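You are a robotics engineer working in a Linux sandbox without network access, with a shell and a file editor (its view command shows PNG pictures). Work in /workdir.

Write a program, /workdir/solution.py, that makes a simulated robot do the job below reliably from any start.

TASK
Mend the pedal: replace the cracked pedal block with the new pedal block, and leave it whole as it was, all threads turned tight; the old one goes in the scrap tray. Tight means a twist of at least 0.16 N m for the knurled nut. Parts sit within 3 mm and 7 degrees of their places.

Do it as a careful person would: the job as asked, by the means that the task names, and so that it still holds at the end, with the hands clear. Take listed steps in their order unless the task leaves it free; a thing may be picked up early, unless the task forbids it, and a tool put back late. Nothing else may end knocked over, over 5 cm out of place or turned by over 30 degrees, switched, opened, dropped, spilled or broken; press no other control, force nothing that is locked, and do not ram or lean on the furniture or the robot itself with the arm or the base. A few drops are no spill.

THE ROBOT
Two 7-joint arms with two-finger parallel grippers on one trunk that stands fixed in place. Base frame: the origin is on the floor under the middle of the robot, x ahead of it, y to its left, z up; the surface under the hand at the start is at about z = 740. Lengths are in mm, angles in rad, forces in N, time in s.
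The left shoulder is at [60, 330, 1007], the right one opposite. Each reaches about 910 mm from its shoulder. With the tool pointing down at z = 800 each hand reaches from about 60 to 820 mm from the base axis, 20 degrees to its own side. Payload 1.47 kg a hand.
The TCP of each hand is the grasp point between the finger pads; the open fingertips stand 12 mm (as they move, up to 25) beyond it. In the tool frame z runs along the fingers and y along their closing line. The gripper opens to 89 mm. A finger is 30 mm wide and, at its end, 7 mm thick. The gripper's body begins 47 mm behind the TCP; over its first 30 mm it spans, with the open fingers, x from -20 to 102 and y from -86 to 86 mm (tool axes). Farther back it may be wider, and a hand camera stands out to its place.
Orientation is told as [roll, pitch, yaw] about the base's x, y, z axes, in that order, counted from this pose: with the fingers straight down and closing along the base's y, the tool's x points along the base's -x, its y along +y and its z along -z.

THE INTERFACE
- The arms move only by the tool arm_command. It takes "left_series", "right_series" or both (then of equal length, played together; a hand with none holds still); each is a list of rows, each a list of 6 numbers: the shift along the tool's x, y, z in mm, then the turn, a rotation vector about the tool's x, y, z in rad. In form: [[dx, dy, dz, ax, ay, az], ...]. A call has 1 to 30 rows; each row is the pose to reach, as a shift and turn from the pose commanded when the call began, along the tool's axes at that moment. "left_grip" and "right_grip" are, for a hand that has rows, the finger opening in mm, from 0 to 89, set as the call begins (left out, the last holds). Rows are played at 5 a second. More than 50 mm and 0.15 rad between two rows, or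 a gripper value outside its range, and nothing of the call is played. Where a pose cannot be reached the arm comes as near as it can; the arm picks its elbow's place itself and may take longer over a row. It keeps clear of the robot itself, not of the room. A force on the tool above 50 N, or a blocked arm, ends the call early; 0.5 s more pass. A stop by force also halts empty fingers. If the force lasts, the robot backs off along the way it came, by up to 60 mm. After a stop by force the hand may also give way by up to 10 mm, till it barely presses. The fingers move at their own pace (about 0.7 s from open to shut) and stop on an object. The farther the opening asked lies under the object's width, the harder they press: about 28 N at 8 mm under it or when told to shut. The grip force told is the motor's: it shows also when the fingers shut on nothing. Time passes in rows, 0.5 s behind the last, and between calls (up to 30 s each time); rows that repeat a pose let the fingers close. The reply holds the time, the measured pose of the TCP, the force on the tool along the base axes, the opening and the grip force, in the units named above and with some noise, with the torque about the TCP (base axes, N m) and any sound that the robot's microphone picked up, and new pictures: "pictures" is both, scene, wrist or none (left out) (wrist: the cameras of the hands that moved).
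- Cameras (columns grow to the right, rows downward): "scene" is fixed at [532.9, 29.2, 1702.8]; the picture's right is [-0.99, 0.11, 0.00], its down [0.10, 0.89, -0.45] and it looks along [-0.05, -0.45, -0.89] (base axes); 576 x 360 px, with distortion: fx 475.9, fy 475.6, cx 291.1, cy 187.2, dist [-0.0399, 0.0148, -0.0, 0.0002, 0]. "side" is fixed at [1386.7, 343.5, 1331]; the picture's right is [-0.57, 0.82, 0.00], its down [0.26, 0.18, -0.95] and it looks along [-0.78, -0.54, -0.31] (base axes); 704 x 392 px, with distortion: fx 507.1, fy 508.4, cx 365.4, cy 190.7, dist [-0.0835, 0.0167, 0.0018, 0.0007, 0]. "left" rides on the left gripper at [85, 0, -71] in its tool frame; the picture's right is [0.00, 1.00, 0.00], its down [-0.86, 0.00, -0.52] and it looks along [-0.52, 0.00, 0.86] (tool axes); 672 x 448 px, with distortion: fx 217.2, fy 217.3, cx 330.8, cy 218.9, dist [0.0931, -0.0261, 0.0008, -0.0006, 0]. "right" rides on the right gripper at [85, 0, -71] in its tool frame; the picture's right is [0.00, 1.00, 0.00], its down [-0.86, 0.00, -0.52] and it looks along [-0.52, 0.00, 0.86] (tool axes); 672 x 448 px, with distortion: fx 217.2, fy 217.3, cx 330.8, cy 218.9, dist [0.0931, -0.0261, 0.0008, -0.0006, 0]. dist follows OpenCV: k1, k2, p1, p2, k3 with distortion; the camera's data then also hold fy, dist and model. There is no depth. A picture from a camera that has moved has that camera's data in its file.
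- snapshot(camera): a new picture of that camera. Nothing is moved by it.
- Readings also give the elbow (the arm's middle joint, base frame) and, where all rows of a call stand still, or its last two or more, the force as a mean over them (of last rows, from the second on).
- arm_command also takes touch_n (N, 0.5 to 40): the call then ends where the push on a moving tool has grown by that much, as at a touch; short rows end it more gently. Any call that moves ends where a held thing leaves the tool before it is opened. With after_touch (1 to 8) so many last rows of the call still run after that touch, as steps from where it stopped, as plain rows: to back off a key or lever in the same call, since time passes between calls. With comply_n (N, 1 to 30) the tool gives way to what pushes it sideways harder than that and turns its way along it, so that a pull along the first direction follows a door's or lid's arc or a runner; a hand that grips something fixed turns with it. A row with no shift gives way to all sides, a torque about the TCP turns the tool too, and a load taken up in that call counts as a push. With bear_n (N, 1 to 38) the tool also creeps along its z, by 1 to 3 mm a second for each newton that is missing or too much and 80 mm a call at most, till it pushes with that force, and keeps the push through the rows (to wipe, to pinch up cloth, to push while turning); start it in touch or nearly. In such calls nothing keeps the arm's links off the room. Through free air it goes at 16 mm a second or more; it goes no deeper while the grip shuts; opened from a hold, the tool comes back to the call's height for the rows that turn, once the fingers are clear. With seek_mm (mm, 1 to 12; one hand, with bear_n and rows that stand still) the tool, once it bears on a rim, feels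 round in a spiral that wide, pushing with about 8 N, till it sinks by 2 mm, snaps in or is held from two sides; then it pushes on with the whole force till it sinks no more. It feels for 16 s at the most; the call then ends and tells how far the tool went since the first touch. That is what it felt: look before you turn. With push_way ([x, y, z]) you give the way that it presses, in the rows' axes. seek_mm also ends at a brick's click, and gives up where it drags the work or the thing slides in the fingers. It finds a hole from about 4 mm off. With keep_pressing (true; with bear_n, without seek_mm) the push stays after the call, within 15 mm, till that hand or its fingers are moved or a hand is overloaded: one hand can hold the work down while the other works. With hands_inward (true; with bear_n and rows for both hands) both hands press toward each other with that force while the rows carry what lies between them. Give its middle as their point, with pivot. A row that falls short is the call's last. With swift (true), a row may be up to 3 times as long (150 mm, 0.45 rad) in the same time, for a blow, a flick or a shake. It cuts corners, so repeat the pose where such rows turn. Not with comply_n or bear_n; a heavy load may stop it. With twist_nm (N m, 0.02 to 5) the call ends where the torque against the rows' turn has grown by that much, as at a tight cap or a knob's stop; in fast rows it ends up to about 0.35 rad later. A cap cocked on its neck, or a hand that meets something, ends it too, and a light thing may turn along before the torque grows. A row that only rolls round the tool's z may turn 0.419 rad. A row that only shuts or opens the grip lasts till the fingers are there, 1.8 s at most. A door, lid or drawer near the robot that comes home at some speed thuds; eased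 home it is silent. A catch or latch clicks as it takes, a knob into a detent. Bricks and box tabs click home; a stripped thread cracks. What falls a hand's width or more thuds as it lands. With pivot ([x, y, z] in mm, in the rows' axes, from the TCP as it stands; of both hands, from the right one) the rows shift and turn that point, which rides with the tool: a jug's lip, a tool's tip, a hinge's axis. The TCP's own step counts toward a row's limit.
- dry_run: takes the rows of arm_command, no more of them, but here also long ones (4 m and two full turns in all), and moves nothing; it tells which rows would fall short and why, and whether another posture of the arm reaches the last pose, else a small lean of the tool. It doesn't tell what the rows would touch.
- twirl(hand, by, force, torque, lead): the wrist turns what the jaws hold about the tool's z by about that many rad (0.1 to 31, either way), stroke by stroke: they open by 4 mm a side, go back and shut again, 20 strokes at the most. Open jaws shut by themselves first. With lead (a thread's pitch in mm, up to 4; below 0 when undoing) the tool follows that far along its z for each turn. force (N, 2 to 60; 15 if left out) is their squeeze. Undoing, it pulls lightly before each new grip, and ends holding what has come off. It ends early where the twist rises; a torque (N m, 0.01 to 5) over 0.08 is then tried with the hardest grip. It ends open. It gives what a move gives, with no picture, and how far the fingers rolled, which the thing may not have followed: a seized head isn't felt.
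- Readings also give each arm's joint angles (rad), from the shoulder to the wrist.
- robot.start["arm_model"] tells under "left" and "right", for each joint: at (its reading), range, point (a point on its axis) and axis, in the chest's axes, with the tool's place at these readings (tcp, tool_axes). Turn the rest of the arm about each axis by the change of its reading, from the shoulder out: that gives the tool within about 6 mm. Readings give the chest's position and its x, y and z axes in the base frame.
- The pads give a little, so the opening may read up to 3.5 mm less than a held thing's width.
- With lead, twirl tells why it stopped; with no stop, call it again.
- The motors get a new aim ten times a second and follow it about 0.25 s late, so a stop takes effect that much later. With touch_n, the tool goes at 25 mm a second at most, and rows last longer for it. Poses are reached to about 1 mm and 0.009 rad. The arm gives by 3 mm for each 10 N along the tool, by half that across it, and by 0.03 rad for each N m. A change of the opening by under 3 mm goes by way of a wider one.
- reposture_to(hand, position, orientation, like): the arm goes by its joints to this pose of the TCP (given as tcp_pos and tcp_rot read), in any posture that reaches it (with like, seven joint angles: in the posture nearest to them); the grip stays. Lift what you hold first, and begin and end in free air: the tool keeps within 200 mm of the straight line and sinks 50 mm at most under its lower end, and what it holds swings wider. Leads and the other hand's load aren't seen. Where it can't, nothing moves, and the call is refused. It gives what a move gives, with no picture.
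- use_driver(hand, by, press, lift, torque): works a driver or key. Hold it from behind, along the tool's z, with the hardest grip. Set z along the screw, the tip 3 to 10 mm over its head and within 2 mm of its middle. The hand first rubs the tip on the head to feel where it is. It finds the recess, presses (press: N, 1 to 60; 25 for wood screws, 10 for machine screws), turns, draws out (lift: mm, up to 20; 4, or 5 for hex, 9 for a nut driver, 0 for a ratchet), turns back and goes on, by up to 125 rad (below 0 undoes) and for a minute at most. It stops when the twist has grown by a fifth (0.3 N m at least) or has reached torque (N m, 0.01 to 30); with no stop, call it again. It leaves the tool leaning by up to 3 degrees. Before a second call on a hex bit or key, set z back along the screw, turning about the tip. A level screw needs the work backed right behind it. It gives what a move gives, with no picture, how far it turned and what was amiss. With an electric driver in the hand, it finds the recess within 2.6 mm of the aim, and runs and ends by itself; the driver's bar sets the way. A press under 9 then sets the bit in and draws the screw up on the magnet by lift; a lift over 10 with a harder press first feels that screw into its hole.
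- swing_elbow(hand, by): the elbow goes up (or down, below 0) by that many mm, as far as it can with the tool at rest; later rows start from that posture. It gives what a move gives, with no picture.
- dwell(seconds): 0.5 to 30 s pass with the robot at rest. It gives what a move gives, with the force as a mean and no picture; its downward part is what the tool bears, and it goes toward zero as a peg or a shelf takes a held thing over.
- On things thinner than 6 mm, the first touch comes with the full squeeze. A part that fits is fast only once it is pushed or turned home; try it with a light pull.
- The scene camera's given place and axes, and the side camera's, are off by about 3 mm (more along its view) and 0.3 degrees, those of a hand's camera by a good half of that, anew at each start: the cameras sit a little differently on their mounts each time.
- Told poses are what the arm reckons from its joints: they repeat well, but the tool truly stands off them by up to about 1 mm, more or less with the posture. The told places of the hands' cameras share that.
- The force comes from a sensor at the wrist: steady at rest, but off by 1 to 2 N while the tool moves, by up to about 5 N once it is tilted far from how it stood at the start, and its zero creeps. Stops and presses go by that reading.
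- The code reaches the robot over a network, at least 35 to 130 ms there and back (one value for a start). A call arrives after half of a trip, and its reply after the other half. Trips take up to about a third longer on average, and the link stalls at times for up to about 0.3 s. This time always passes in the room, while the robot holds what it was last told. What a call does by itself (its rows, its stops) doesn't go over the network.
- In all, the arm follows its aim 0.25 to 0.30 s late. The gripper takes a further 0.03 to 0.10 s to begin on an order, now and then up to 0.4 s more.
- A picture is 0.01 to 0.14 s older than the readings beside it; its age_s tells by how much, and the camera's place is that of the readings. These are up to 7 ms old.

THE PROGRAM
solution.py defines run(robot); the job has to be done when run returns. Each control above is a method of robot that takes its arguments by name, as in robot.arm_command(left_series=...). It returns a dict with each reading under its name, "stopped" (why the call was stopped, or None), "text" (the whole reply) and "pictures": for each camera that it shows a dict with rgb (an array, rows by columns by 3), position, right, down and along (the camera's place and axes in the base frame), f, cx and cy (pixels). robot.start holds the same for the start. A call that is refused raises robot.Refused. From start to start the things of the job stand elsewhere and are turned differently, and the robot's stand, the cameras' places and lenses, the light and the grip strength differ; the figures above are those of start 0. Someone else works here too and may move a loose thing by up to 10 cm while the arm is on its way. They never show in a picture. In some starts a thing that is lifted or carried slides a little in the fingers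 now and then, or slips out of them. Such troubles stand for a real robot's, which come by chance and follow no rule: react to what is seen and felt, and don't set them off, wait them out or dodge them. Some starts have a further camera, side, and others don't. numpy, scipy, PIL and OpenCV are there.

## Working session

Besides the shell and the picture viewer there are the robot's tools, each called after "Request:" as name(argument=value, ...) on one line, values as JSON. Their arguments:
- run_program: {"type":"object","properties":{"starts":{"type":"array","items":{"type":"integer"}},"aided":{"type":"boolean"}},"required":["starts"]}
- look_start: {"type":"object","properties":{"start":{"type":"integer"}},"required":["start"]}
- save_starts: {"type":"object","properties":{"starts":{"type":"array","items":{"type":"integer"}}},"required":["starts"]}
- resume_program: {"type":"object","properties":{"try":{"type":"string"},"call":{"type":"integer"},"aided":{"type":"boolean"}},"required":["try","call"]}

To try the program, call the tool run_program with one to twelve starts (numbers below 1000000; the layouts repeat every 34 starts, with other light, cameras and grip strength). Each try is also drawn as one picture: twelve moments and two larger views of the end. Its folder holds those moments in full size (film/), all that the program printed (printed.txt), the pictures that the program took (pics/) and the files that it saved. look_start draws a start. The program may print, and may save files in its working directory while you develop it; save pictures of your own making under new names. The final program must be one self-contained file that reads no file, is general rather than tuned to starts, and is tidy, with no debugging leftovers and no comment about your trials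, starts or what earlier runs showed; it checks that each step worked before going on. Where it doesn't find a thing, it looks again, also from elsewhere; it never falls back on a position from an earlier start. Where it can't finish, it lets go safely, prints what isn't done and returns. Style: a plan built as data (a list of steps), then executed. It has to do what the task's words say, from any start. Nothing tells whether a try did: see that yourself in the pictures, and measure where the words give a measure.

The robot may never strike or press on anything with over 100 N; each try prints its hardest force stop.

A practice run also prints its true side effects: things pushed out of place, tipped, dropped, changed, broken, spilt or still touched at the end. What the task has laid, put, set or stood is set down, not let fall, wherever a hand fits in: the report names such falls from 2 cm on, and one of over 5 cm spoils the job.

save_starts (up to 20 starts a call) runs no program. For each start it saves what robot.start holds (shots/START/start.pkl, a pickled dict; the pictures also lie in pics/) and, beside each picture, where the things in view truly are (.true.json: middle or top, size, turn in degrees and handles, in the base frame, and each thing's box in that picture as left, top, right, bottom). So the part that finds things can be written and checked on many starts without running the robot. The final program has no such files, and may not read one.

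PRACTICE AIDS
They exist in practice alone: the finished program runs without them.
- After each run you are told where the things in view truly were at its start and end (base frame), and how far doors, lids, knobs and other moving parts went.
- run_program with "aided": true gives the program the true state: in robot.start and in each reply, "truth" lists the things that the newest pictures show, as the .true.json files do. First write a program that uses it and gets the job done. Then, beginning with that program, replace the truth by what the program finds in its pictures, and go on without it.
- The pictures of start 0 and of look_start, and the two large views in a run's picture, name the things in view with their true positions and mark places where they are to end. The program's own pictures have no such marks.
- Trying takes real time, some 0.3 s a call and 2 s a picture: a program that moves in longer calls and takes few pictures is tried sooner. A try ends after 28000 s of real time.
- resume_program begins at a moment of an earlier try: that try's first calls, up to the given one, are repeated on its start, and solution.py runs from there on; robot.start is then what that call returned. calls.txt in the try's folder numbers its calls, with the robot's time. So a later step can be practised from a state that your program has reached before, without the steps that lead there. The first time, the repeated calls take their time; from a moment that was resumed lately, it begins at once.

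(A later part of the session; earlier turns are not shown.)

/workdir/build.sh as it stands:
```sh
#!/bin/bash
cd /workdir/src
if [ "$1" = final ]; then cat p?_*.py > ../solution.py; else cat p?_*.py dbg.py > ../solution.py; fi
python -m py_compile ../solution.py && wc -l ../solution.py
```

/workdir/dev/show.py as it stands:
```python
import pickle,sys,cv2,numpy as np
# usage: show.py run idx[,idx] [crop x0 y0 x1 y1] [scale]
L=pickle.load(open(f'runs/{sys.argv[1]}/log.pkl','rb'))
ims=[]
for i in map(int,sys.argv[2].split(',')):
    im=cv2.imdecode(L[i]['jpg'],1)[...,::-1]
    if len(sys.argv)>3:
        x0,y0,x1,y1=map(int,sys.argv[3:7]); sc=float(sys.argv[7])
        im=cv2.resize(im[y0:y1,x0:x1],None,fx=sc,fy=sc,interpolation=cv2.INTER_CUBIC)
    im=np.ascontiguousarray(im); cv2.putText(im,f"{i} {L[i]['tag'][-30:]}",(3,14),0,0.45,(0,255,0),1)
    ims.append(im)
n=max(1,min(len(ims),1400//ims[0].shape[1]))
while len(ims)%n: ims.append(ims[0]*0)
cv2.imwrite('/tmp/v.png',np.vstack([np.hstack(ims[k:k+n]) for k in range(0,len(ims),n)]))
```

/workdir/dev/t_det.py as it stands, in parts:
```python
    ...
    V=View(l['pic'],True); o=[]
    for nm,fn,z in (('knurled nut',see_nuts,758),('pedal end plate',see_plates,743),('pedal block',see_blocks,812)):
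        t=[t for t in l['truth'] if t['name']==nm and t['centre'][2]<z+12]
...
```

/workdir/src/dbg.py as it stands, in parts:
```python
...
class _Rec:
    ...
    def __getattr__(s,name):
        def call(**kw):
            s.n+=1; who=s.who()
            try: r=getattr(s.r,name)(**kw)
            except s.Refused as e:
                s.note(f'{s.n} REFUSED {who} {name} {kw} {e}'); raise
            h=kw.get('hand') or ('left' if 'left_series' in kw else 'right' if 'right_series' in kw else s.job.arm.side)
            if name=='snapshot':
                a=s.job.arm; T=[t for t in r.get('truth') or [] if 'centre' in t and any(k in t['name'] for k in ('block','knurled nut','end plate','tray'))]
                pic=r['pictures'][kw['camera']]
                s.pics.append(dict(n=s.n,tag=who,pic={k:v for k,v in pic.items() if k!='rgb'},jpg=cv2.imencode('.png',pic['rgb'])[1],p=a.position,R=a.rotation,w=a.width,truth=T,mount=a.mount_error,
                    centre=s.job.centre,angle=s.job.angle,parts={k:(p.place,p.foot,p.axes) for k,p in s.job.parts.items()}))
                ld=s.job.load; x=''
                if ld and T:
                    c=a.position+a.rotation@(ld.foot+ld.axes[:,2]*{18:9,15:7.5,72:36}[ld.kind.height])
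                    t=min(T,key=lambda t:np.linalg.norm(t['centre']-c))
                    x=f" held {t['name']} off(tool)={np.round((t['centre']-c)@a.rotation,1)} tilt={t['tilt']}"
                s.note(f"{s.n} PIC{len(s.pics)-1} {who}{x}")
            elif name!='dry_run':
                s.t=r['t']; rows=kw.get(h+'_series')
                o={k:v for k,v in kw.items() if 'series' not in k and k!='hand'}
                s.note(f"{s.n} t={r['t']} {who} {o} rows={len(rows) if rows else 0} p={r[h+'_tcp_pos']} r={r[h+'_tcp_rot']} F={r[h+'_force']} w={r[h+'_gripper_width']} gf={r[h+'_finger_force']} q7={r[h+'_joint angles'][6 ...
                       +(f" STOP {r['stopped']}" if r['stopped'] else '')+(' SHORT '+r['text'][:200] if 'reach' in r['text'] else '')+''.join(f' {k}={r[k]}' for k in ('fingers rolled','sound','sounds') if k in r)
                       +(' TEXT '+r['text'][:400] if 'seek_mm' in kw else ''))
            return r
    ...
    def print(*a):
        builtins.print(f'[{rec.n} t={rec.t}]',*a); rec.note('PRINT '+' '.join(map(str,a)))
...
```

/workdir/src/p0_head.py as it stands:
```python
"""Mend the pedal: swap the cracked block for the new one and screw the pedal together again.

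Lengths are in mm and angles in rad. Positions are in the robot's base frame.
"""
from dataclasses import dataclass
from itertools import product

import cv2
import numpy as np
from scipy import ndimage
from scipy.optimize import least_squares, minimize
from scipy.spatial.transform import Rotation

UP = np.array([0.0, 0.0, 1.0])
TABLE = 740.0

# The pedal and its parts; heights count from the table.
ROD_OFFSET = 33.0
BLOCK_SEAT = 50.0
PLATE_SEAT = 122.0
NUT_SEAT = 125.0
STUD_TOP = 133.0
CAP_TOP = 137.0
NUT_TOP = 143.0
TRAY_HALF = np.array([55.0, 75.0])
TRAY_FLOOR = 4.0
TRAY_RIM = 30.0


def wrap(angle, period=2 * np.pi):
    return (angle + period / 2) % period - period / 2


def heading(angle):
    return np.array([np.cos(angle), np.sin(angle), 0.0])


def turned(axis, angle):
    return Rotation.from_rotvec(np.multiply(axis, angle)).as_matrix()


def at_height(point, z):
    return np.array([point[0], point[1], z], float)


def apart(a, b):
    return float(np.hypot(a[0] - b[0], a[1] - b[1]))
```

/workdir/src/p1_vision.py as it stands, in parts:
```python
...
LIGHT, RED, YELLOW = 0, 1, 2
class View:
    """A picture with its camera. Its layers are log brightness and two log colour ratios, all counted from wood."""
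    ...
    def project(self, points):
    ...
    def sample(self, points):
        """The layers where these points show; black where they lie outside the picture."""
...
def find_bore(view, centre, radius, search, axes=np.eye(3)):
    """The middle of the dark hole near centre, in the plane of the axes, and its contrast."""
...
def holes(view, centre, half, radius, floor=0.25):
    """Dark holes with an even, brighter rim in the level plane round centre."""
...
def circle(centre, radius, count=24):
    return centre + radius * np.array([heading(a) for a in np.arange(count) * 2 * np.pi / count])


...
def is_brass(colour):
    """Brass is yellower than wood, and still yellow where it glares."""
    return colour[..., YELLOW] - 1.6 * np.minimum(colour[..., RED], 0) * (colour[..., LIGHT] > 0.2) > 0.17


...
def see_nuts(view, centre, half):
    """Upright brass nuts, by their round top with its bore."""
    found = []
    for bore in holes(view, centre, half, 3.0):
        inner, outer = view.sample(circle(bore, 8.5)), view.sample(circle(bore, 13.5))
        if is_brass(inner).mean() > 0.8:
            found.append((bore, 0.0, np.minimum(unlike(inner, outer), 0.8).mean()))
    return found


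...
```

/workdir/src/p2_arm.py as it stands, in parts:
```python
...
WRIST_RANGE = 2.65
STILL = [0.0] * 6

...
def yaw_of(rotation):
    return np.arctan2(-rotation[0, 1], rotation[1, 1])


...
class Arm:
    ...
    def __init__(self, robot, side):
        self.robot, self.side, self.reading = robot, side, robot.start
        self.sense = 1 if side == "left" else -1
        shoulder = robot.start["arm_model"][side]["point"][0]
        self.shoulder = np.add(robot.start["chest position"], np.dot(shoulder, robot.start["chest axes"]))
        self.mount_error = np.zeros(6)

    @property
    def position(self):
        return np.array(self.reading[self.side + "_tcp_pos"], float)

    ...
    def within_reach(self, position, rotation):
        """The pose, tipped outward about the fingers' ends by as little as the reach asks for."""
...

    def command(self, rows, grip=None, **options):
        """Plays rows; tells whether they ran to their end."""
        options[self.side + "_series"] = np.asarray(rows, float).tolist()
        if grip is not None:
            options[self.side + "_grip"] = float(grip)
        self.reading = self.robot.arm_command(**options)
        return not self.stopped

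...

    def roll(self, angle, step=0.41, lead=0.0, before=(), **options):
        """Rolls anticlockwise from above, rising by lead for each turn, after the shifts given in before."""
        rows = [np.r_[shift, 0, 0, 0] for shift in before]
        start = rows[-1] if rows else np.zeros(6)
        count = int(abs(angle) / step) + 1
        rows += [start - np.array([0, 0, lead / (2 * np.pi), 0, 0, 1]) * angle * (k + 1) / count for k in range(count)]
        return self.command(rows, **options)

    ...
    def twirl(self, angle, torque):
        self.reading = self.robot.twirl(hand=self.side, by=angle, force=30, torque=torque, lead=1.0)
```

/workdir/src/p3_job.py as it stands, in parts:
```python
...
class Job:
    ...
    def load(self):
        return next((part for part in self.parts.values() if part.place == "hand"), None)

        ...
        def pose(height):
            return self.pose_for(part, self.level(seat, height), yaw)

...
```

```bash
cd /workdir && cat runs/014*/printed.txt
```

```text
a [ 450. -350. 1000.] err [-0.3  0.4 -0.2] [-0.002 -0.002  0.003] 
b [ 450. -350. 1000.] err [-0.1  0.3  0.3] [-0.    -0.002  0.006] 
long [ 451.4 -295.9  977.3] err [-0.3  0.4 -0.3] [-0.003  0.004  0.003] 
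still [ 451.4 -295.9  977.3] err [-0.1  0.2  0.1] [-0.003  0.003 -0.   ] 
down [ 451.4 -295.9  957.3] err [-0.3  0.4  0. ] [-0.003  0.004 -0.   ] 
feel [ 451.4 -295.9  942.3] err [-0.   0.2  0.2] [-0.003  0.003 -0.   ] 
tiny [ 451.7 -295.9  942.3] err [-0.4  0.2  0.1] [-0.003  0.003 -0.   ] 
tiny [ 452.  -295.9  942.3] err [-0.6  0.2  0.1] [-0.003  0.003 -0.   ] 
tiny [ 452.  -295.4  942.3] err [-0.6 -0.3  0.2] [-0.003  0.003 -0.   ] 
tiny [ 451.4 -295.4  942.3] err [-0.  -0.3  0.1] [-0.003  0.003 -0.   ] 
long [ 427.4 -359.2 1059.3] err [-0.2 -0.2  1.1] [ 0.002 -0.004 -0.003] 
still [ 427.4 -359.2 1059.3] err [-0.3 -0.1 -0.3] [ 0.001 -0.003 -0.001] 
down [ 427.4 -359.2 1039.3] err [-0.1 -0.3 -0.1] [ 0.002 -0.001  0.001] 
feel [ 427.4 -359.2 1024.3] err [-0.1 -0.6 -0. ] [ 0.001 -0.003 -0.001] 
tiny [ 427.7 -359.2 1024.3] err [-0.3 -0.6  0.3] [ 0.001 -0.003 -0.001] 
tiny [ 428.  -359.2 1024.3] err [-0.7 -0.6  0.2] [ 0.001 -0.003 -0.001] 
tiny [ 428.  -358.7 1024.3] err [-0.5 -0.2  0.2] [ 0.001 -0.003 -0.001] 
tiny [ 427.4 -358.7 1024.3] err [-0.  -0.3  0.2] [ 0.001 -0.003 -0.001] 
long [ 456.  -406.7 1050.4] err [-0.6 -0.3 -0.1] [ 0.004 -0.002 -0.   ] 
still [ 456.  -406.7 1050.4] err [-0.6 -0.4 -0.4] [ 0.002 -0.002 -0.002] 
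down [ 456.  -406.7 1030.4] err [-0.6 -0.2  0.1] [ 0.002 -0.002 -0.002] 
feel [ 456.  -406.7 1015.4] err [-0.1 -0.  -0.1] [ 0.002 -0.    -0.001] 
tiny [ 456.3 -406.7 1015.4] err [-0.3 -0.1 -0. ] [ 0.002 -0.    -0.001] 
tiny [ 456.6 -406.7 1015.4] err [-0.6 -0.1 -0. ] [ 0.002 -0.    -0.001] 
tiny [ 456.6 -406.2 1015.4] err [-0.6  0.1 -0. ] [ 0.002 -0.    -0.001] 
tiny [ 456.  -406.2 1015.4] err [ 0. -0. -0.] [ 0.002 -0.    -0.001] 
long [ 429.6 -315.4  996.4] err [-0.8 -0.3 -0.1] [0.    0.    0.002] 
still [ 429.6 -315.4  996.4] err [-0.5 -0.5  0. ] [ 0.002 -0.001  0.002] 
down [ 429.6 -315.4  976.4] err [-1.  -0.2  0.2] [ 0.002 -0.001  0.002] 
feel [ 429.6 -315.4  961.4] err [ 0.  -0.2 -0.4] [ 0.002 -0.001  0.002] 
tiny [ 429.9 -315.4  961.4] err [-0.3 -0.3 -0.2] [ 0.002 -0.001  0.002] 
tiny [ 430.2 -315.4  961.4] err [-0.6 -0.3 -0.2] [ 0.002 -0.001  0.002] 
tiny [ 430.2 -314.9  961.4] err [-0.6  0.3 -0.1] [ 0.002 -0.001  0.002] 
tiny [ 429.6 -314.9  961.4] err [ 0.   0.2 -0.1] [ 0.002 -0.001  0.002] 
long [ 406.1 -361.6  984.4] err [-1.  -0.2  0.4] [ 0.003 -0.005  0.003] 
still [ 406.1 -361.6  984.4] err [-0.7  0.1  0.3] [-0.    -0.002  0.005] 
down [ 406.1 -361.6  964.4] err [-0.9 -0.1 -0. ] [ 0.001 -0.     0.005] 
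feel [ 406.1 -361.6  949.4] err [-0.2 -0.2 -0.5] [ 0.001 -0.     0.005] 
tiny [ 406.4 -361.6  949.4] err [-0.5 -0.4 -0.2] [-0.    -0.002  0.005] 
tiny [ 406.7 -361.6  949.4] err [-0.8 -0.4 -0.2] [-0.    -0.002  0.005] 
tiny [ 406.7 -361.1  949.4] err [-0.8 -0.9 -0.2] [-0.    -0.002  0.005] 
tiny [ 406.1 -361.1  949.4] err [-0.2 -0.9 -0.2] [-0.    -0.002  0.005] 
roll+ [ 406.1 -361.1  949.4] err [ 0.  -0.2  0.4] [ 0.003 -0.001 -0.002] 
roll- [ 406.1 -361.1  949.4] err [-0.2 -0.5 -0. ] [-0.002  0.001  0.008] 
roll- [ 406.1 -361.1  949.4] err [-0.1 -0.4 -0.1] [ 0.    -0.002  0.002] 
roll+ [ 406.1 -361.1  949.4] err [-0.6 -0.4  0.5] [ 0.001 -0.003 -0.004] 
roll+ [ 406.1 -361.1  949.4] err [ 0.  -0.7  0.1] [ 0.002 -0.003 -0.009] 
roll- [ 406.1 -361.1  949.4] err [-0.5 -0.3 -0. ] [-0.001  0.003  0.003] 
roll- [ 406.1 -361.1  949.4] err [ 0.  -0.5  0.1] [-0.002 -0.     0.002] 
roll+ [ 406.1 -361.1  949.4] err [-0.4 -0.2 -0.1] [ 0.004 -0.002 -0.   ] 
roll+ [ 406.1 -361.1  949.4] err [-0.8 -0.2 -0.4] [-0.001 -0.003 -0.004] 
roll- [ 406.1 -361.1  949.4] err [0.  0.  0.1] [-0.002  0.001  0.01 ] 
roll- [ 406.1 -361.1  949.4] err [-0.5 -0.4  0.4] [ 0.002 -0.002  0.003] 
roll+ [ 406.1 -361.1  949.4] err [ 0.   0.2 -0.3] [ 0.002  0.004 -0.004] 
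```

```bash
cd /workdir && cat > dev/t_moved.py <<'E'
import pickle,numpy as np,sys,glob
for d in sorted(glob.glob(f'runs/{sys.argv[1]}_start*')):
    L=pickle.load(open(d+'/log.pkl','rb'))
    tray=[];blk=[]
    for e in L:
        for t in e['truth']:
            if t['name']=='scrap tray' and (not tray or tray[-1][1]!=t['centre']): tray.append((e['n'],t['centre']))
            if t['name']=='pedal block' and t['centre'][2]<780 and (not blk or np.abs(np.subtract(blk[-1][1],t['centre'])).max()>2): blk.append((e['n'],t['centre']))
    print(d[5:],'tray',tray,'blk',blk[:3])
E
python dev/t_moved.py 012; grep -h " held " runs/012_start*/trace.txt | grep -v "pedal block" | sed -E 's/.*held //' | sort | awk '{printf "%s; ", $0} END{print ""}' | sed 's/off(tool)=//g; s/knurled //g; s/pedal end //g'; grep -c "search" runs/012_start*/trace.txt | tr '\n' ' '
```

```text
012_start68 tray [(4, [352.0, -359.0, 755.0])] blk [(4, [667.0, -391.0, 776.0])]
012_start69 tray [(4, [543.0, 172.0, 755.0])] blk [(4, [742.0, 115.0, 776.0]), (159, [577.0, -40.0, 776.0])]
012_start70 tray [(4, [344.0, 316.0, 755.0])] blk [(4, [469.0, 633.0, 776.0]), (167, [414.0, 593.0, 776.0])]
012_start73 tray [(4, [385.0, 0.0, 755.0])] blk [(4, [667.0, 193.0, 776.0]), (166, [416.0, 155.0, 776.0])]
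012_start75 tray [(4, [317.0, 375.0, 755.0])] blk [(4, [451.0, 451.0, 776.0]), (158, [248.0, 591.0, 776.0]), (188, [246.0, 604.0, 776.0])]
012_start79 tray [(4, [380.0, 21.0, 755.0])] blk [(4, [593.0, 155.0, 776.0]), (151, [571.0, 234.0, 776.0])]
012_start80 tray [(4, [271.0, -384.0, 755.0])] blk [(4, [452.0, -449.0, 776.0]), (172, [387.0, -274.0, 776.0])]
012_start81 tray [(4, [539.0, -91.0, 755.0])] blk [(4, [677.0, 98.0, 776.0])]
012_start82 tray [(4, [446.0, -29.0, 755.0])] blk [(4, [783.0, 140.0, 776.0]), (159, [591.0, 189.0, 776.0])]
012_start89 tray [(4, [489.0, 16.0, 755.0])] blk [(4, [592.0, 159.0, 776.0]), (163, [499.0, 182.0, 776.0])]
012_start91 tray [(4, [596.0, 115.0, 755.0])] blk [(4, [781.0, 79.0, 776.0]), (156, [455.0, 81.0, 776.0])]
012_start99 tray [(4, [484.0, -95.0, 755.0]), (136, [484.0, -96.0, 755.0])] blk [(4, [554.0, -38.0, 776.0]), (159, [629.0, 149.0, 776.0])]
from two sides; the commanded pose is now the measured one TEXT t: 352.7; from two sides; the commanded pose is now the measured one TEXT t: 362.0; from two sides; the commanded pose is now the measured one TEXT t: 406.9; from two sides; the commanded pose is now the measured one TEXT t: 439.4; from two sides; the commanded pose is now the measured one TEXT t: 455.9; from two sides; the commanded pose is now the measured one TEXT t: 470.2; from two sides; the commanded pose is now the measured one TEXT t: 508.8; nut [ 0.3 -0.1 -0.9] tilt=0; nut [ 0.7  0.2 -0.7] tilt=0; nut [-0.  -0.1  0.2] tilt=0; nut [-0.2 -0.4  0.8] tilt=0; nut [-0.2 -1.   0.1] tilt=0; nut [-0.4 -0.1 -1.8] tilt=1; nut [-0.7 -0.6 -1.1] tilt=0; nut [-0.9 -0.  -0.8] tilt=0; nut [0.1 1.  1.3] tilt=0; nut [0.5 0.2 1.6] tilt=0; plate [ 0.5  0.1 -1. ] tilt=0; plate [ 0.8  0.6 -0.4] tilt=0; plate [-0.2 -0.2 -0.7] tilt=0; plate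 [-0.7 -1.   1.2] tilt=0; plate [-1.   1.4 -0.3] tilt=0; 
runs/012_start68/trace.txt:0 runs/012_start69/trace.txt:0 runs/012_start70/trace.txt:0 runs/012_start73/trace.txt:0 runs/012_start75/trace.txt:0 runs/012_start79/trace.txt:0 runs/012_start80/trace.txt:5 runs/012_start81/trace.txt:0 runs/012_start82/trace.txt:0 runs/012_start89/trace.txt:0 runs/012_start91/trace.txt:0 runs/012_start99/trace.txt:11 
```

```bash
cd /workdir && for s in 80 99; do echo == $s; grep -B4 -A3 search runs/012_start$s/trace.txt | sed -E "s/ r=\[[^]]*\]//; s/ F=.*//" | cut -c1-160; done; python - <<'E'
import pickle
L=pickle.load(open('/workdir/runs/012_start80/log.pkl','rb'))
for i,e in enumerate(L[:14]): print(i,e['tag'],e['parts']['new block'][:2])
E
```

```text
== 80
141 t=281.4 put_on_block.fetch.pick_up.lower {} rows=6 p=[451.3, -450.1, 862.6]
142 t=282.2 put_on_block.fetch.pick_up.lower.settle {} rows=1 p=[451.3, -449.2, 862.8]
143 t=283.0 put_on_block.fetch.pick_up.lower.settle {} rows=1 p=[451.5, -450.5, 862.8]
144 PIC7 put_on_block.fetch.pick_up.look
145 t=285.3 put_on_block.fetch.pick_up.search.hover_to_see.travel.rise {} rows=4 p=[451.9, -449.8, 926.4]
146 t=286.1 put_on_block.fetch.pick_up.search.hover_to_see.travel {} rows=1 p=[451.4, -450.7, 960.5]
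147 t=287.6 put_on_block.fetch.pick_up.search.hover_to_see.travel.sweep.roll {} rows=5 p=[451.9, -450.5, 960.1]
148 t=288.6 put_on_block.fetch.pick_up.search.hover_to_see.travel.sweep {} rows=2 p=[412.9, -437.4, 961.7]
149 PIC8 put_on_block.fetch.pick_up.search.hover_to_see.look
150 t=291.3 put_on_block.fetch.pick_up.travel.sweep.roll {'right_grip': 38.0} rows=5 p=[413.1, -437.0, 960.9]
151 t=292.3 put_on_block.fetch.pick_up.travel.sweep {'right_grip': 38.0} rows=2 p=[452.7, -451.2, 927.5]
152 PIC9 put_on_block.fetch.pick_up.look
== 99
255 t=484.0 put_on_nut.fetch.pick_up.lower {} rows=11 p=[565.4, 111.0, 808.7]
256 t=484.9 put_on_nut.fetch.pick_up.lower.settle {} rows=1 p=[565.3, 110.9, 808.6]
257 t=485.7 put_on_nut.fetch.pick_up.lower.settle {} rows=1 p=[565.1, 112.0, 808.7]
258 PIC22 put_on_nut.fetch.pick_up.look
259 t=488.0 put_on_nut.fetch.pick_up.search.hover_to_see.travel.rise {} rows=6 p=[564.6, 111.9, 926.7]
260 t=488.8 put_on_nut.fetch.pick_up.search.hover_to_see.travel {} rows=1 p=[564.4, 111.6, 959.1]
261 t=490.0 put_on_nut.fetch.pick_up.search.hover_to_see.travel.sweep.roll {} rows=2 p=[564.5, 111.2, 959.4]
262 t=491.0 put_on_nut.fetch.pick_up.search.hover_to_see.travel.sweep {} rows=1 p=[528.7, 127.0, 959.9]
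263 PIC23 put_on_nut.fetch.pick_up.search.hover_to_see.look
264 t=492.9 put_on_nut.fetch.pick_up.search.hover_to_see.travel.sweep {} rows=4 p=[478.4, 238.3, 959.9]
265 PIC24 put_on_nut.fetch.pick_up.search.hover_to_see.look
266 t=494.9 put_on_nut.fetch.pick_up.search.hover_to_see.travel.sweep {} rows=5 p=[414.6, 86.8, 960.6]
267 PIC25 put_on_nut.fetch.pick_up.search.hover_to_see.look
268 t=497.6 put_on_nut.fetch.pick_up.search.hover_to_see.travel.sweep {} rows=5 p=[595.3, 27.7, 962.3]
269 PIC26 put_on_nut.fetch.pick_up.search.hover_to_see.look
270 t=500.3 put_on_nut.fetch.pick_up.travel.sweep {'left_grip': 36.0} rows=4 p=[627.0, 151.3, 924.4]
271 PIC27 put_on_nut.fetch.pick_up.look
272 t=504.3 put_on_nut.fetch.pick_up.lower {} rows=11 p=[626.7, 153.9, 808.1]
0 find_pedal.look_from_above ('lost', None)
1 measure_pedal ('lost', None)
2 measure_pedal ('lost', None)
3 measure_pedal ('lost', None)
4 scrap.look ('table', array([ 451.65222161, -450.14964736,  740.7       ]))
5 scrap.look ('table', array([ 451.65222161, -450.14964736,  740.7       ]))
6 put_on_block.fetch.pick_up.look ('table', array([ 451.65222161, -450.14964736,  740.7       ]))
7 put_on_block.fetch.pick_up.look ('table', array([ 451.56290592, -449.83389447,  740.7       ]))
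8 put_on_block.fetch.pick_up.search.hover_to_see.look ('table', array([ 451.56290592, -449.83389447,  740.7       ]))
9 put_on_block.fetch.pick_up.look ('table', array([ 451.9424276 , -450.27753582,  740.7       ]))
10 put_on_block.fetch.pick_up.look ('table', array([ 451.54393815, -449.52269461,  740.7       ]))
11 put_on_block.fetch.pick_up.take_hold ('table', array([ 451.54491284, -450.21738902,  740.7       ]))
12 put_on_block.fetch.pick_up.look ('table', array([ 384.85749956, -273.6913585 ,  740.7       ]))
13 put_on_block.fetch.pick_up.look ('table', array([ 386.62740307, -274.76055241,  740.7       ]))
```

```bash
cd /workdir && python - <<'E'
import pickle,numpy as np
L=pickle.load(open('/workdir/runs/012_start99/log.pkl','rb'))
for i,e in enumerate(L):
    if i>=16 and i<=28: print(i,e['tag'][-28:],[(k[:3],v[0],np.round(v[1][:2])) for k,v in e['parts'].items() if 'nut' in k],[(t['centre'],t['tilt']) for t in e['truth'] if 'nut' in t['name']])
E
python dev/show.py 012_start99 21,22,23,24; cp /tmp/v.png /tmp/v1.png; python dev/show.py 012_start80 6,7,10,11 200 150 460 390 1.3
```

```text
16 ate.slide_on.bring_over_seat [('fir', 'table', array([565., 111.])), ('sec', 'table', array([707., 137.]))] [([565.0, 111.0, 749.0], 0), ([707.0, 137.0, 749.0], 0)]
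17 ut_on_nut.fetch.pick_up.look [('fir', 'table', array([565., 111.])), ('sec', 'table', array([707., 137.]))] [([565.0, 111.0, 749.0], 0), ([707.0, 137.0, 749.0], 0)]
18 ut_on_nut.fetch.pick_up.look [('fir', 'table', array([565., 111.])), ('sec', 'table', array([707., 137.]))] [([565.0, 111.0, 749.0], 0), ([707.0, 137.0, 749.0], 0)]
19 _nut.fetch.pick_up.take_hold [('fir', 'table', array([565., 111.])), ('sec', 'table', array([706., 137.]))] [([565.0, 111.0, 749.0], 0), ([707.0, 137.0, 749.0], 0)]
20 put_on_nut.bring_over_seat [('fir', 'table', array([565., 111.])), ('sec', 'hand', array([-1., -0.]))] [([565.0, 111.0, 749.0], 0), ([606.0, -17.0, 911.0], 0)]
21 ut_on_nut.fetch.pick_up.look [('fir', 'table', array([565., 111.])), ('sec', 'pedal', array([606., -16.]))] [([565.0, 111.0, 749.0], 0), ([606.0, -16.0, 874.0], 0)]
22 ut_on_nut.fetch.pick_up.look [('fir', 'table', array([565., 111.])), ('sec', 'pedal', array([606., -16.]))] [([627.0, 152.0, 749.0], 0), ([606.0, -16.0, 874.0], 0)]
23 _up.search.hover_to_see.look [('fir', 'table', array([565., 111.])), ('sec', 'pedal', array([606., -16.]))] [([627.0, 152.0, 749.0], 0), ([606.0, -16.0, 874.0], 0)]
24 _up.search.hover_to_see.look [('fir', 'lost', array([565., 111.])), ('sec', 'pedal', array([606., -16.]))] [([627.0, 152.0, 749.0], 0), ([606.0, -16.0, 874.0], 0)]
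25 _up.search.hover_to_see.look [('fir', 'lost', array([565., 111.])), ('sec', 'pedal', array([606., -16.]))] [([627.0, 152.0, 749.0], 0), ([606.0, -16.0, 874.0], 0)]
26 _up.search.hover_to_see.look [('fir', 'lost', array([565., 111.])), ('sec', 'pedal', array([606., -16.]))] [([627.0, 152.0, 749.0], 0), ([606.0, -16.0, 874.0], 0)]
27 ut_on_nut.fetch.pick_up.look [('fir', 'table', array([627., 153.])), ('sec', 'pedal', array([606., -16.]))] [([627.0, 152.0, 749.0], 0), ([606.0, -16.0, 874.0], 0)]
28 ut_on_nut.fetch.pick_up.look [('fir', 'table', array([627., 153.])), ('sec', 'pedal', array([606., -16.]))] [([627.0, 152.0, 749.0], 0), ([606.0, -16.0, 874.0], 0)]
```

View /tmp/v1.png

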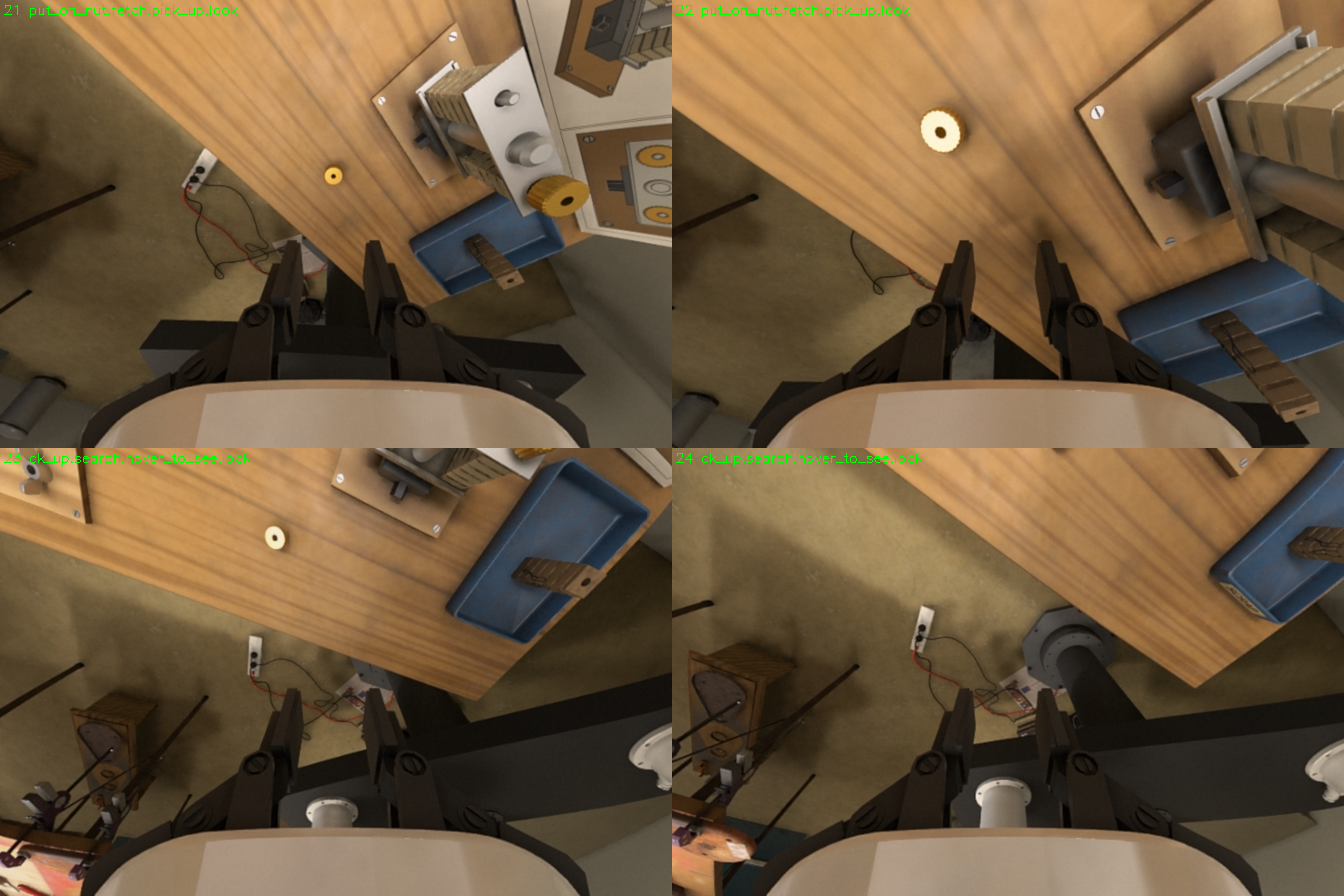

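View /tmp/v.png

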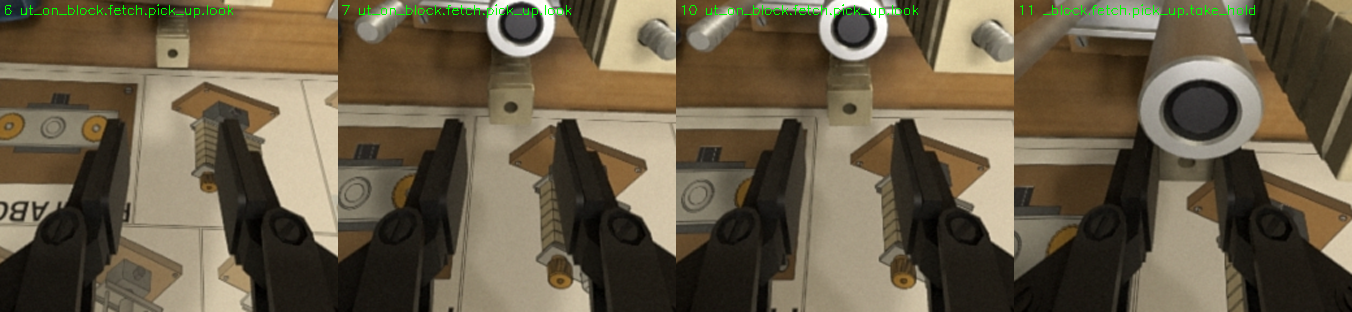

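```bash
cd /workdir && ./build.sh final && cat > dev/lib.py <<'E'
import pickle,cv2,numpy as np,sys
sys.path.insert(0,'/workdir')
import importlib.util
src=''.join(open(f'/workdir/src/{f}').read() for f in ('p0_head.py','p1_vision.py','p2_arm.py','p3_job.py'))
import types
S=types.ModuleType('S'); sys.modules['S']=S; exec(compile(src,'S','exec'),S.__dict__)
def log(run): return pickle.load(open(f'/workdir/runs/{run}/log.pkl','rb'))
def view(e):
    pic=dict(e['pic'],rgb=cv2.imdecode(e['jpg'],1))
    return S.View(pic,True,e['mount'])
E
python - <<'E'
import sys; sys.path.insert(0,'/workdir/dev')
from lib import *
L=log('012_start99')
for i in (21,22,23,26,27,28):
    e=L[i]; v=view(e)
    c=np.array([t['centre'] for t in e['truth'] if 'nut' in t['name'] and t['centre'][2]<760][0])+[0,0,9]
    b,k=S.find_bore(v,c,3,3)
    col=v.sample(S.circle(b,7)); px=v.project(S.circle(b,7)).round().astype(int)
    print(i,np.round(np.median(col,0),2),np.median(v.picture['rgb'][px[:,1],px[:,0]],0),'bore',np.round(v.sample(b[None]),2),k)
E
```

```text
1222 ../solution.py
21 [ 0.19 -0.04  0.38] [243.5 191.   81. ] bore [[-1.67  0.51  1.31]] 0.9217107892036438
22 [ 0.51 -0.26 -0.31] [253. 245. 211.] bore [[-0.99  0.22  1.67]] 1.285391926765442
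23 [ 0.54 -0.25 -0.3 ] [243.5 236.  203. ] bore [[-1.    0.18  1.03]] 0.8973417282104492
26 [ 0.31 -0.16  0.14] [234.  206.5 109.5] bore [[-1.39  0.17  1.25]] 0.7910844087600708
27 [ 0.39 -0.25 -0.04] [255. 246. 165.] bore [[-1.34  0.23  1.35]] 0.8490280508995056
28 [ 0.07 -0.01  0.49] [220.  164.5  60.5] bore [[-2.56  0.83  0.1 ]] 1.5662455558776855
```

```bash
cd /workdir && cp -r src src_v12 && python - <<'E'
import re
p='/workdir/src/p1_vision.py'; s=open(p).read()
s=s.replace('''    """Upright brass nuts, by their round top with its bore."""
    found = []
    for bore in holes(view, centre, half, 3.0):
        inner, outer = view.sample(circle(bore, 8.5)), view.sample(circle(bore, 13.5))
        if is_brass(inner).mean() > 0.8:
''','''    """Upright brass nuts, by their round top with its bore, which stays yellow when the top glares."""
    found = []
    for bore in holes(view, centre, half, 3.0):
        core, inner, outer = (view.sample(circle(bore, radius)) for radius in (1.0, 8.5, 13.5))
        glares = np.median(inner[:, LIGHT]) > 0.1 and np.median(core[:, YELLOW]) > 0.4
        if glares or is_brass(inner).mean() > 0.8:
''')
open(p,'w').write(s)

p='/workdir/src/p2_arm.py'; s=open(p).read()
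s=s.replace('''        self.mount_error = np.zeros(6)

    @property
    def position''','''        self.mount_error = np.zeros(6)
        self.take_aim(1.0)

    @property
    def position''')
a=s.index('    def command(self, rows'); b=s.index('    def roll(self')
s=s[:a]+'''    def take_aim(self, share):
        """Moves the reckoning of the commanded pose toward the measured one; rows count from the commanded pose."""
        if share < 1:
            self.aim = self.aim + share * (self.position - self.aim)
            self.aim_rotation = turned(turn_between(self.aim_rotation, self.rotation), share) @ self.aim_rotation
        else:
            self.aim, self.aim_rotation = self.position, self.rotation
        self.doubt = max(share / (1 + share), 0.15)

    def command(self, rows, grip=None, **options):
        """Plays rows; tells whether they ran to their end."""
        options[self.side + "_series"] = np.asarray(rows, float).tolist()
        if grip is not None:
            options[self.side + "_grip"] = float(grip)
        self.reading = self.robot.arm_command(**options)
        self.aim = self.aim + self.aim_rotation @ rows[-1][:3]
        self.aim_rotation = self.aim_rotation @ turned(rows[-1][3:], 1)
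        if self.stopped or "bear_n" in options or not self.is_at(self.aim, self.aim_rotation):
            self.take_aim(1.0)
        elif np.linalg.norm(self.reading[self.side + "_force"]) < 1.5:
            self.take_aim(self.doubt)
        return not self.stopped

    def is_at(self, position, rotation):
        return np.linalg.norm(position - self.position) < 4 and np.linalg.norm(turn_between(rotation, self.rotation)) < 0.04

    def grip(self, opening):
        self.command([STILL], opening)

    def move(self, position, rotation, step=40.0, swing=None, hold=0, grip=None, **options):
        """Goes straight to a pose; swing is the way round the vertical, where the shorter one won't do."""
        start, start_rotation = self.aim, self.aim_rotation
        position, rotation = self.within_reach(position, rotation)
        if swing is None:
            swing = wrap(yaw_of(rotation) - yaw_of(start_rotation))
        rest = turn_between(start_rotation, turned(UP, -swing) @ rotation)
        count = int(max(np.linalg.norm(position - start) / step, (abs(swing) + np.linalg.norm(rest)) / 0.13)) + 1
        shares = np.r_[np.arange(1, count + 1) / count, np.ones(hold)]
        for first in range(0, len(shares), 24):
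            rows = [self.row_to(start + share * (position - start),
                                turned(UP, share * swing) @ turned(rest, share) @ start_rotation)
                    for share in shares[first:first + 24]]
            if not self.command(rows, grip, **options):
                return False
        return True

    def row_to(self, position, rotation):
        return np.r_[(position - self.aim) @ self.aim_rotation, turn_between(self.aim_rotation, rotation) @ self.aim_rotation]

'''+s[b:]
s=s.replace('''        rows = [np.r_[shift, 0, 0, 0] for shift in before]
''','''        rows = list(before)
''').replace("after the shifts given in before","after the rows given in before")
s=s.replace('''        self.reading = self.robot.twirl(hand=self.side, by=angle, force=30, torque=torque, lead=1.0)
''','''        self.reading = self.robot.twirl(hand=self.side, by=angle, force=30, torque=torque, lead=1.0)
        self.take_aim(1.0)
''')
s=s.replace("STILL = [0.0] * 6","STILL = np.zeros(6)")
open(p,'w').write(s)

p='/workdir/src/p0_head.py'; s=open(p).read()
s=s.replace('''def at_height(''','''def turn_between(first, second):
    """The rotation vector, in the base frame, that takes one set of axes to another."""
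    return Rotation.from_matrix(second @ first.T).as_rotvec()


def at_height(''')
open(p,'w').write(s)
E
sed -n '/def roll/,$p' src/p2_arm.py
```

```text
    def roll(self, angle, step=0.41, lead=0.0, before=(), **options):
        """Rolls anticlockwise from above, rising by lead for each turn, after the rows given in before."""
        rows = list(before)
        start = rows[-1] if rows else np.zeros(6)
        count = int(abs(angle) / step) + 1
        rows += [start - np.array([0, 0, lead / (2 * np.pi), 0, 0, 1]) * angle * (k + 1) / count for k in range(count)]
        return self.command(rows, **options)

    def sweep(self, position, rotation, grip=None):
        """Goes to a pose through free air, the way round that keeps the wrist inside its range."""
        sideways = wrap(self.bearing(position) - self.bearing(self.position))
        swing = min(wrap(yaw_of(rotation) - yaw_of(self.rotation)) + np.array([-2, 0, 2]) * np.pi,
                    key=lambda angle: abs(self.twist + angle - sideways))
        early = np.clip(self.twist + swing, -WRIST_RANGE, WRIST_RANGE) - self.twist
        if abs(early) > 0.5 and self.rotation[2, 2] < -0.97:
            yaw = yaw_of(self.rotation)
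            if not self.roll(early, grip=grip):
                return False
            swing -= early + wrap(yaw_of(self.rotation) - yaw - early)
        return self.move(position, rotation, swing=swing, grip=grip)

    def twirl(self, angle, torque):
        self.reading = self.robot.twirl(hand=self.side, by=angle, force=30, torque=torque, lead=1.0)
        self.take_aim(1.0)
```

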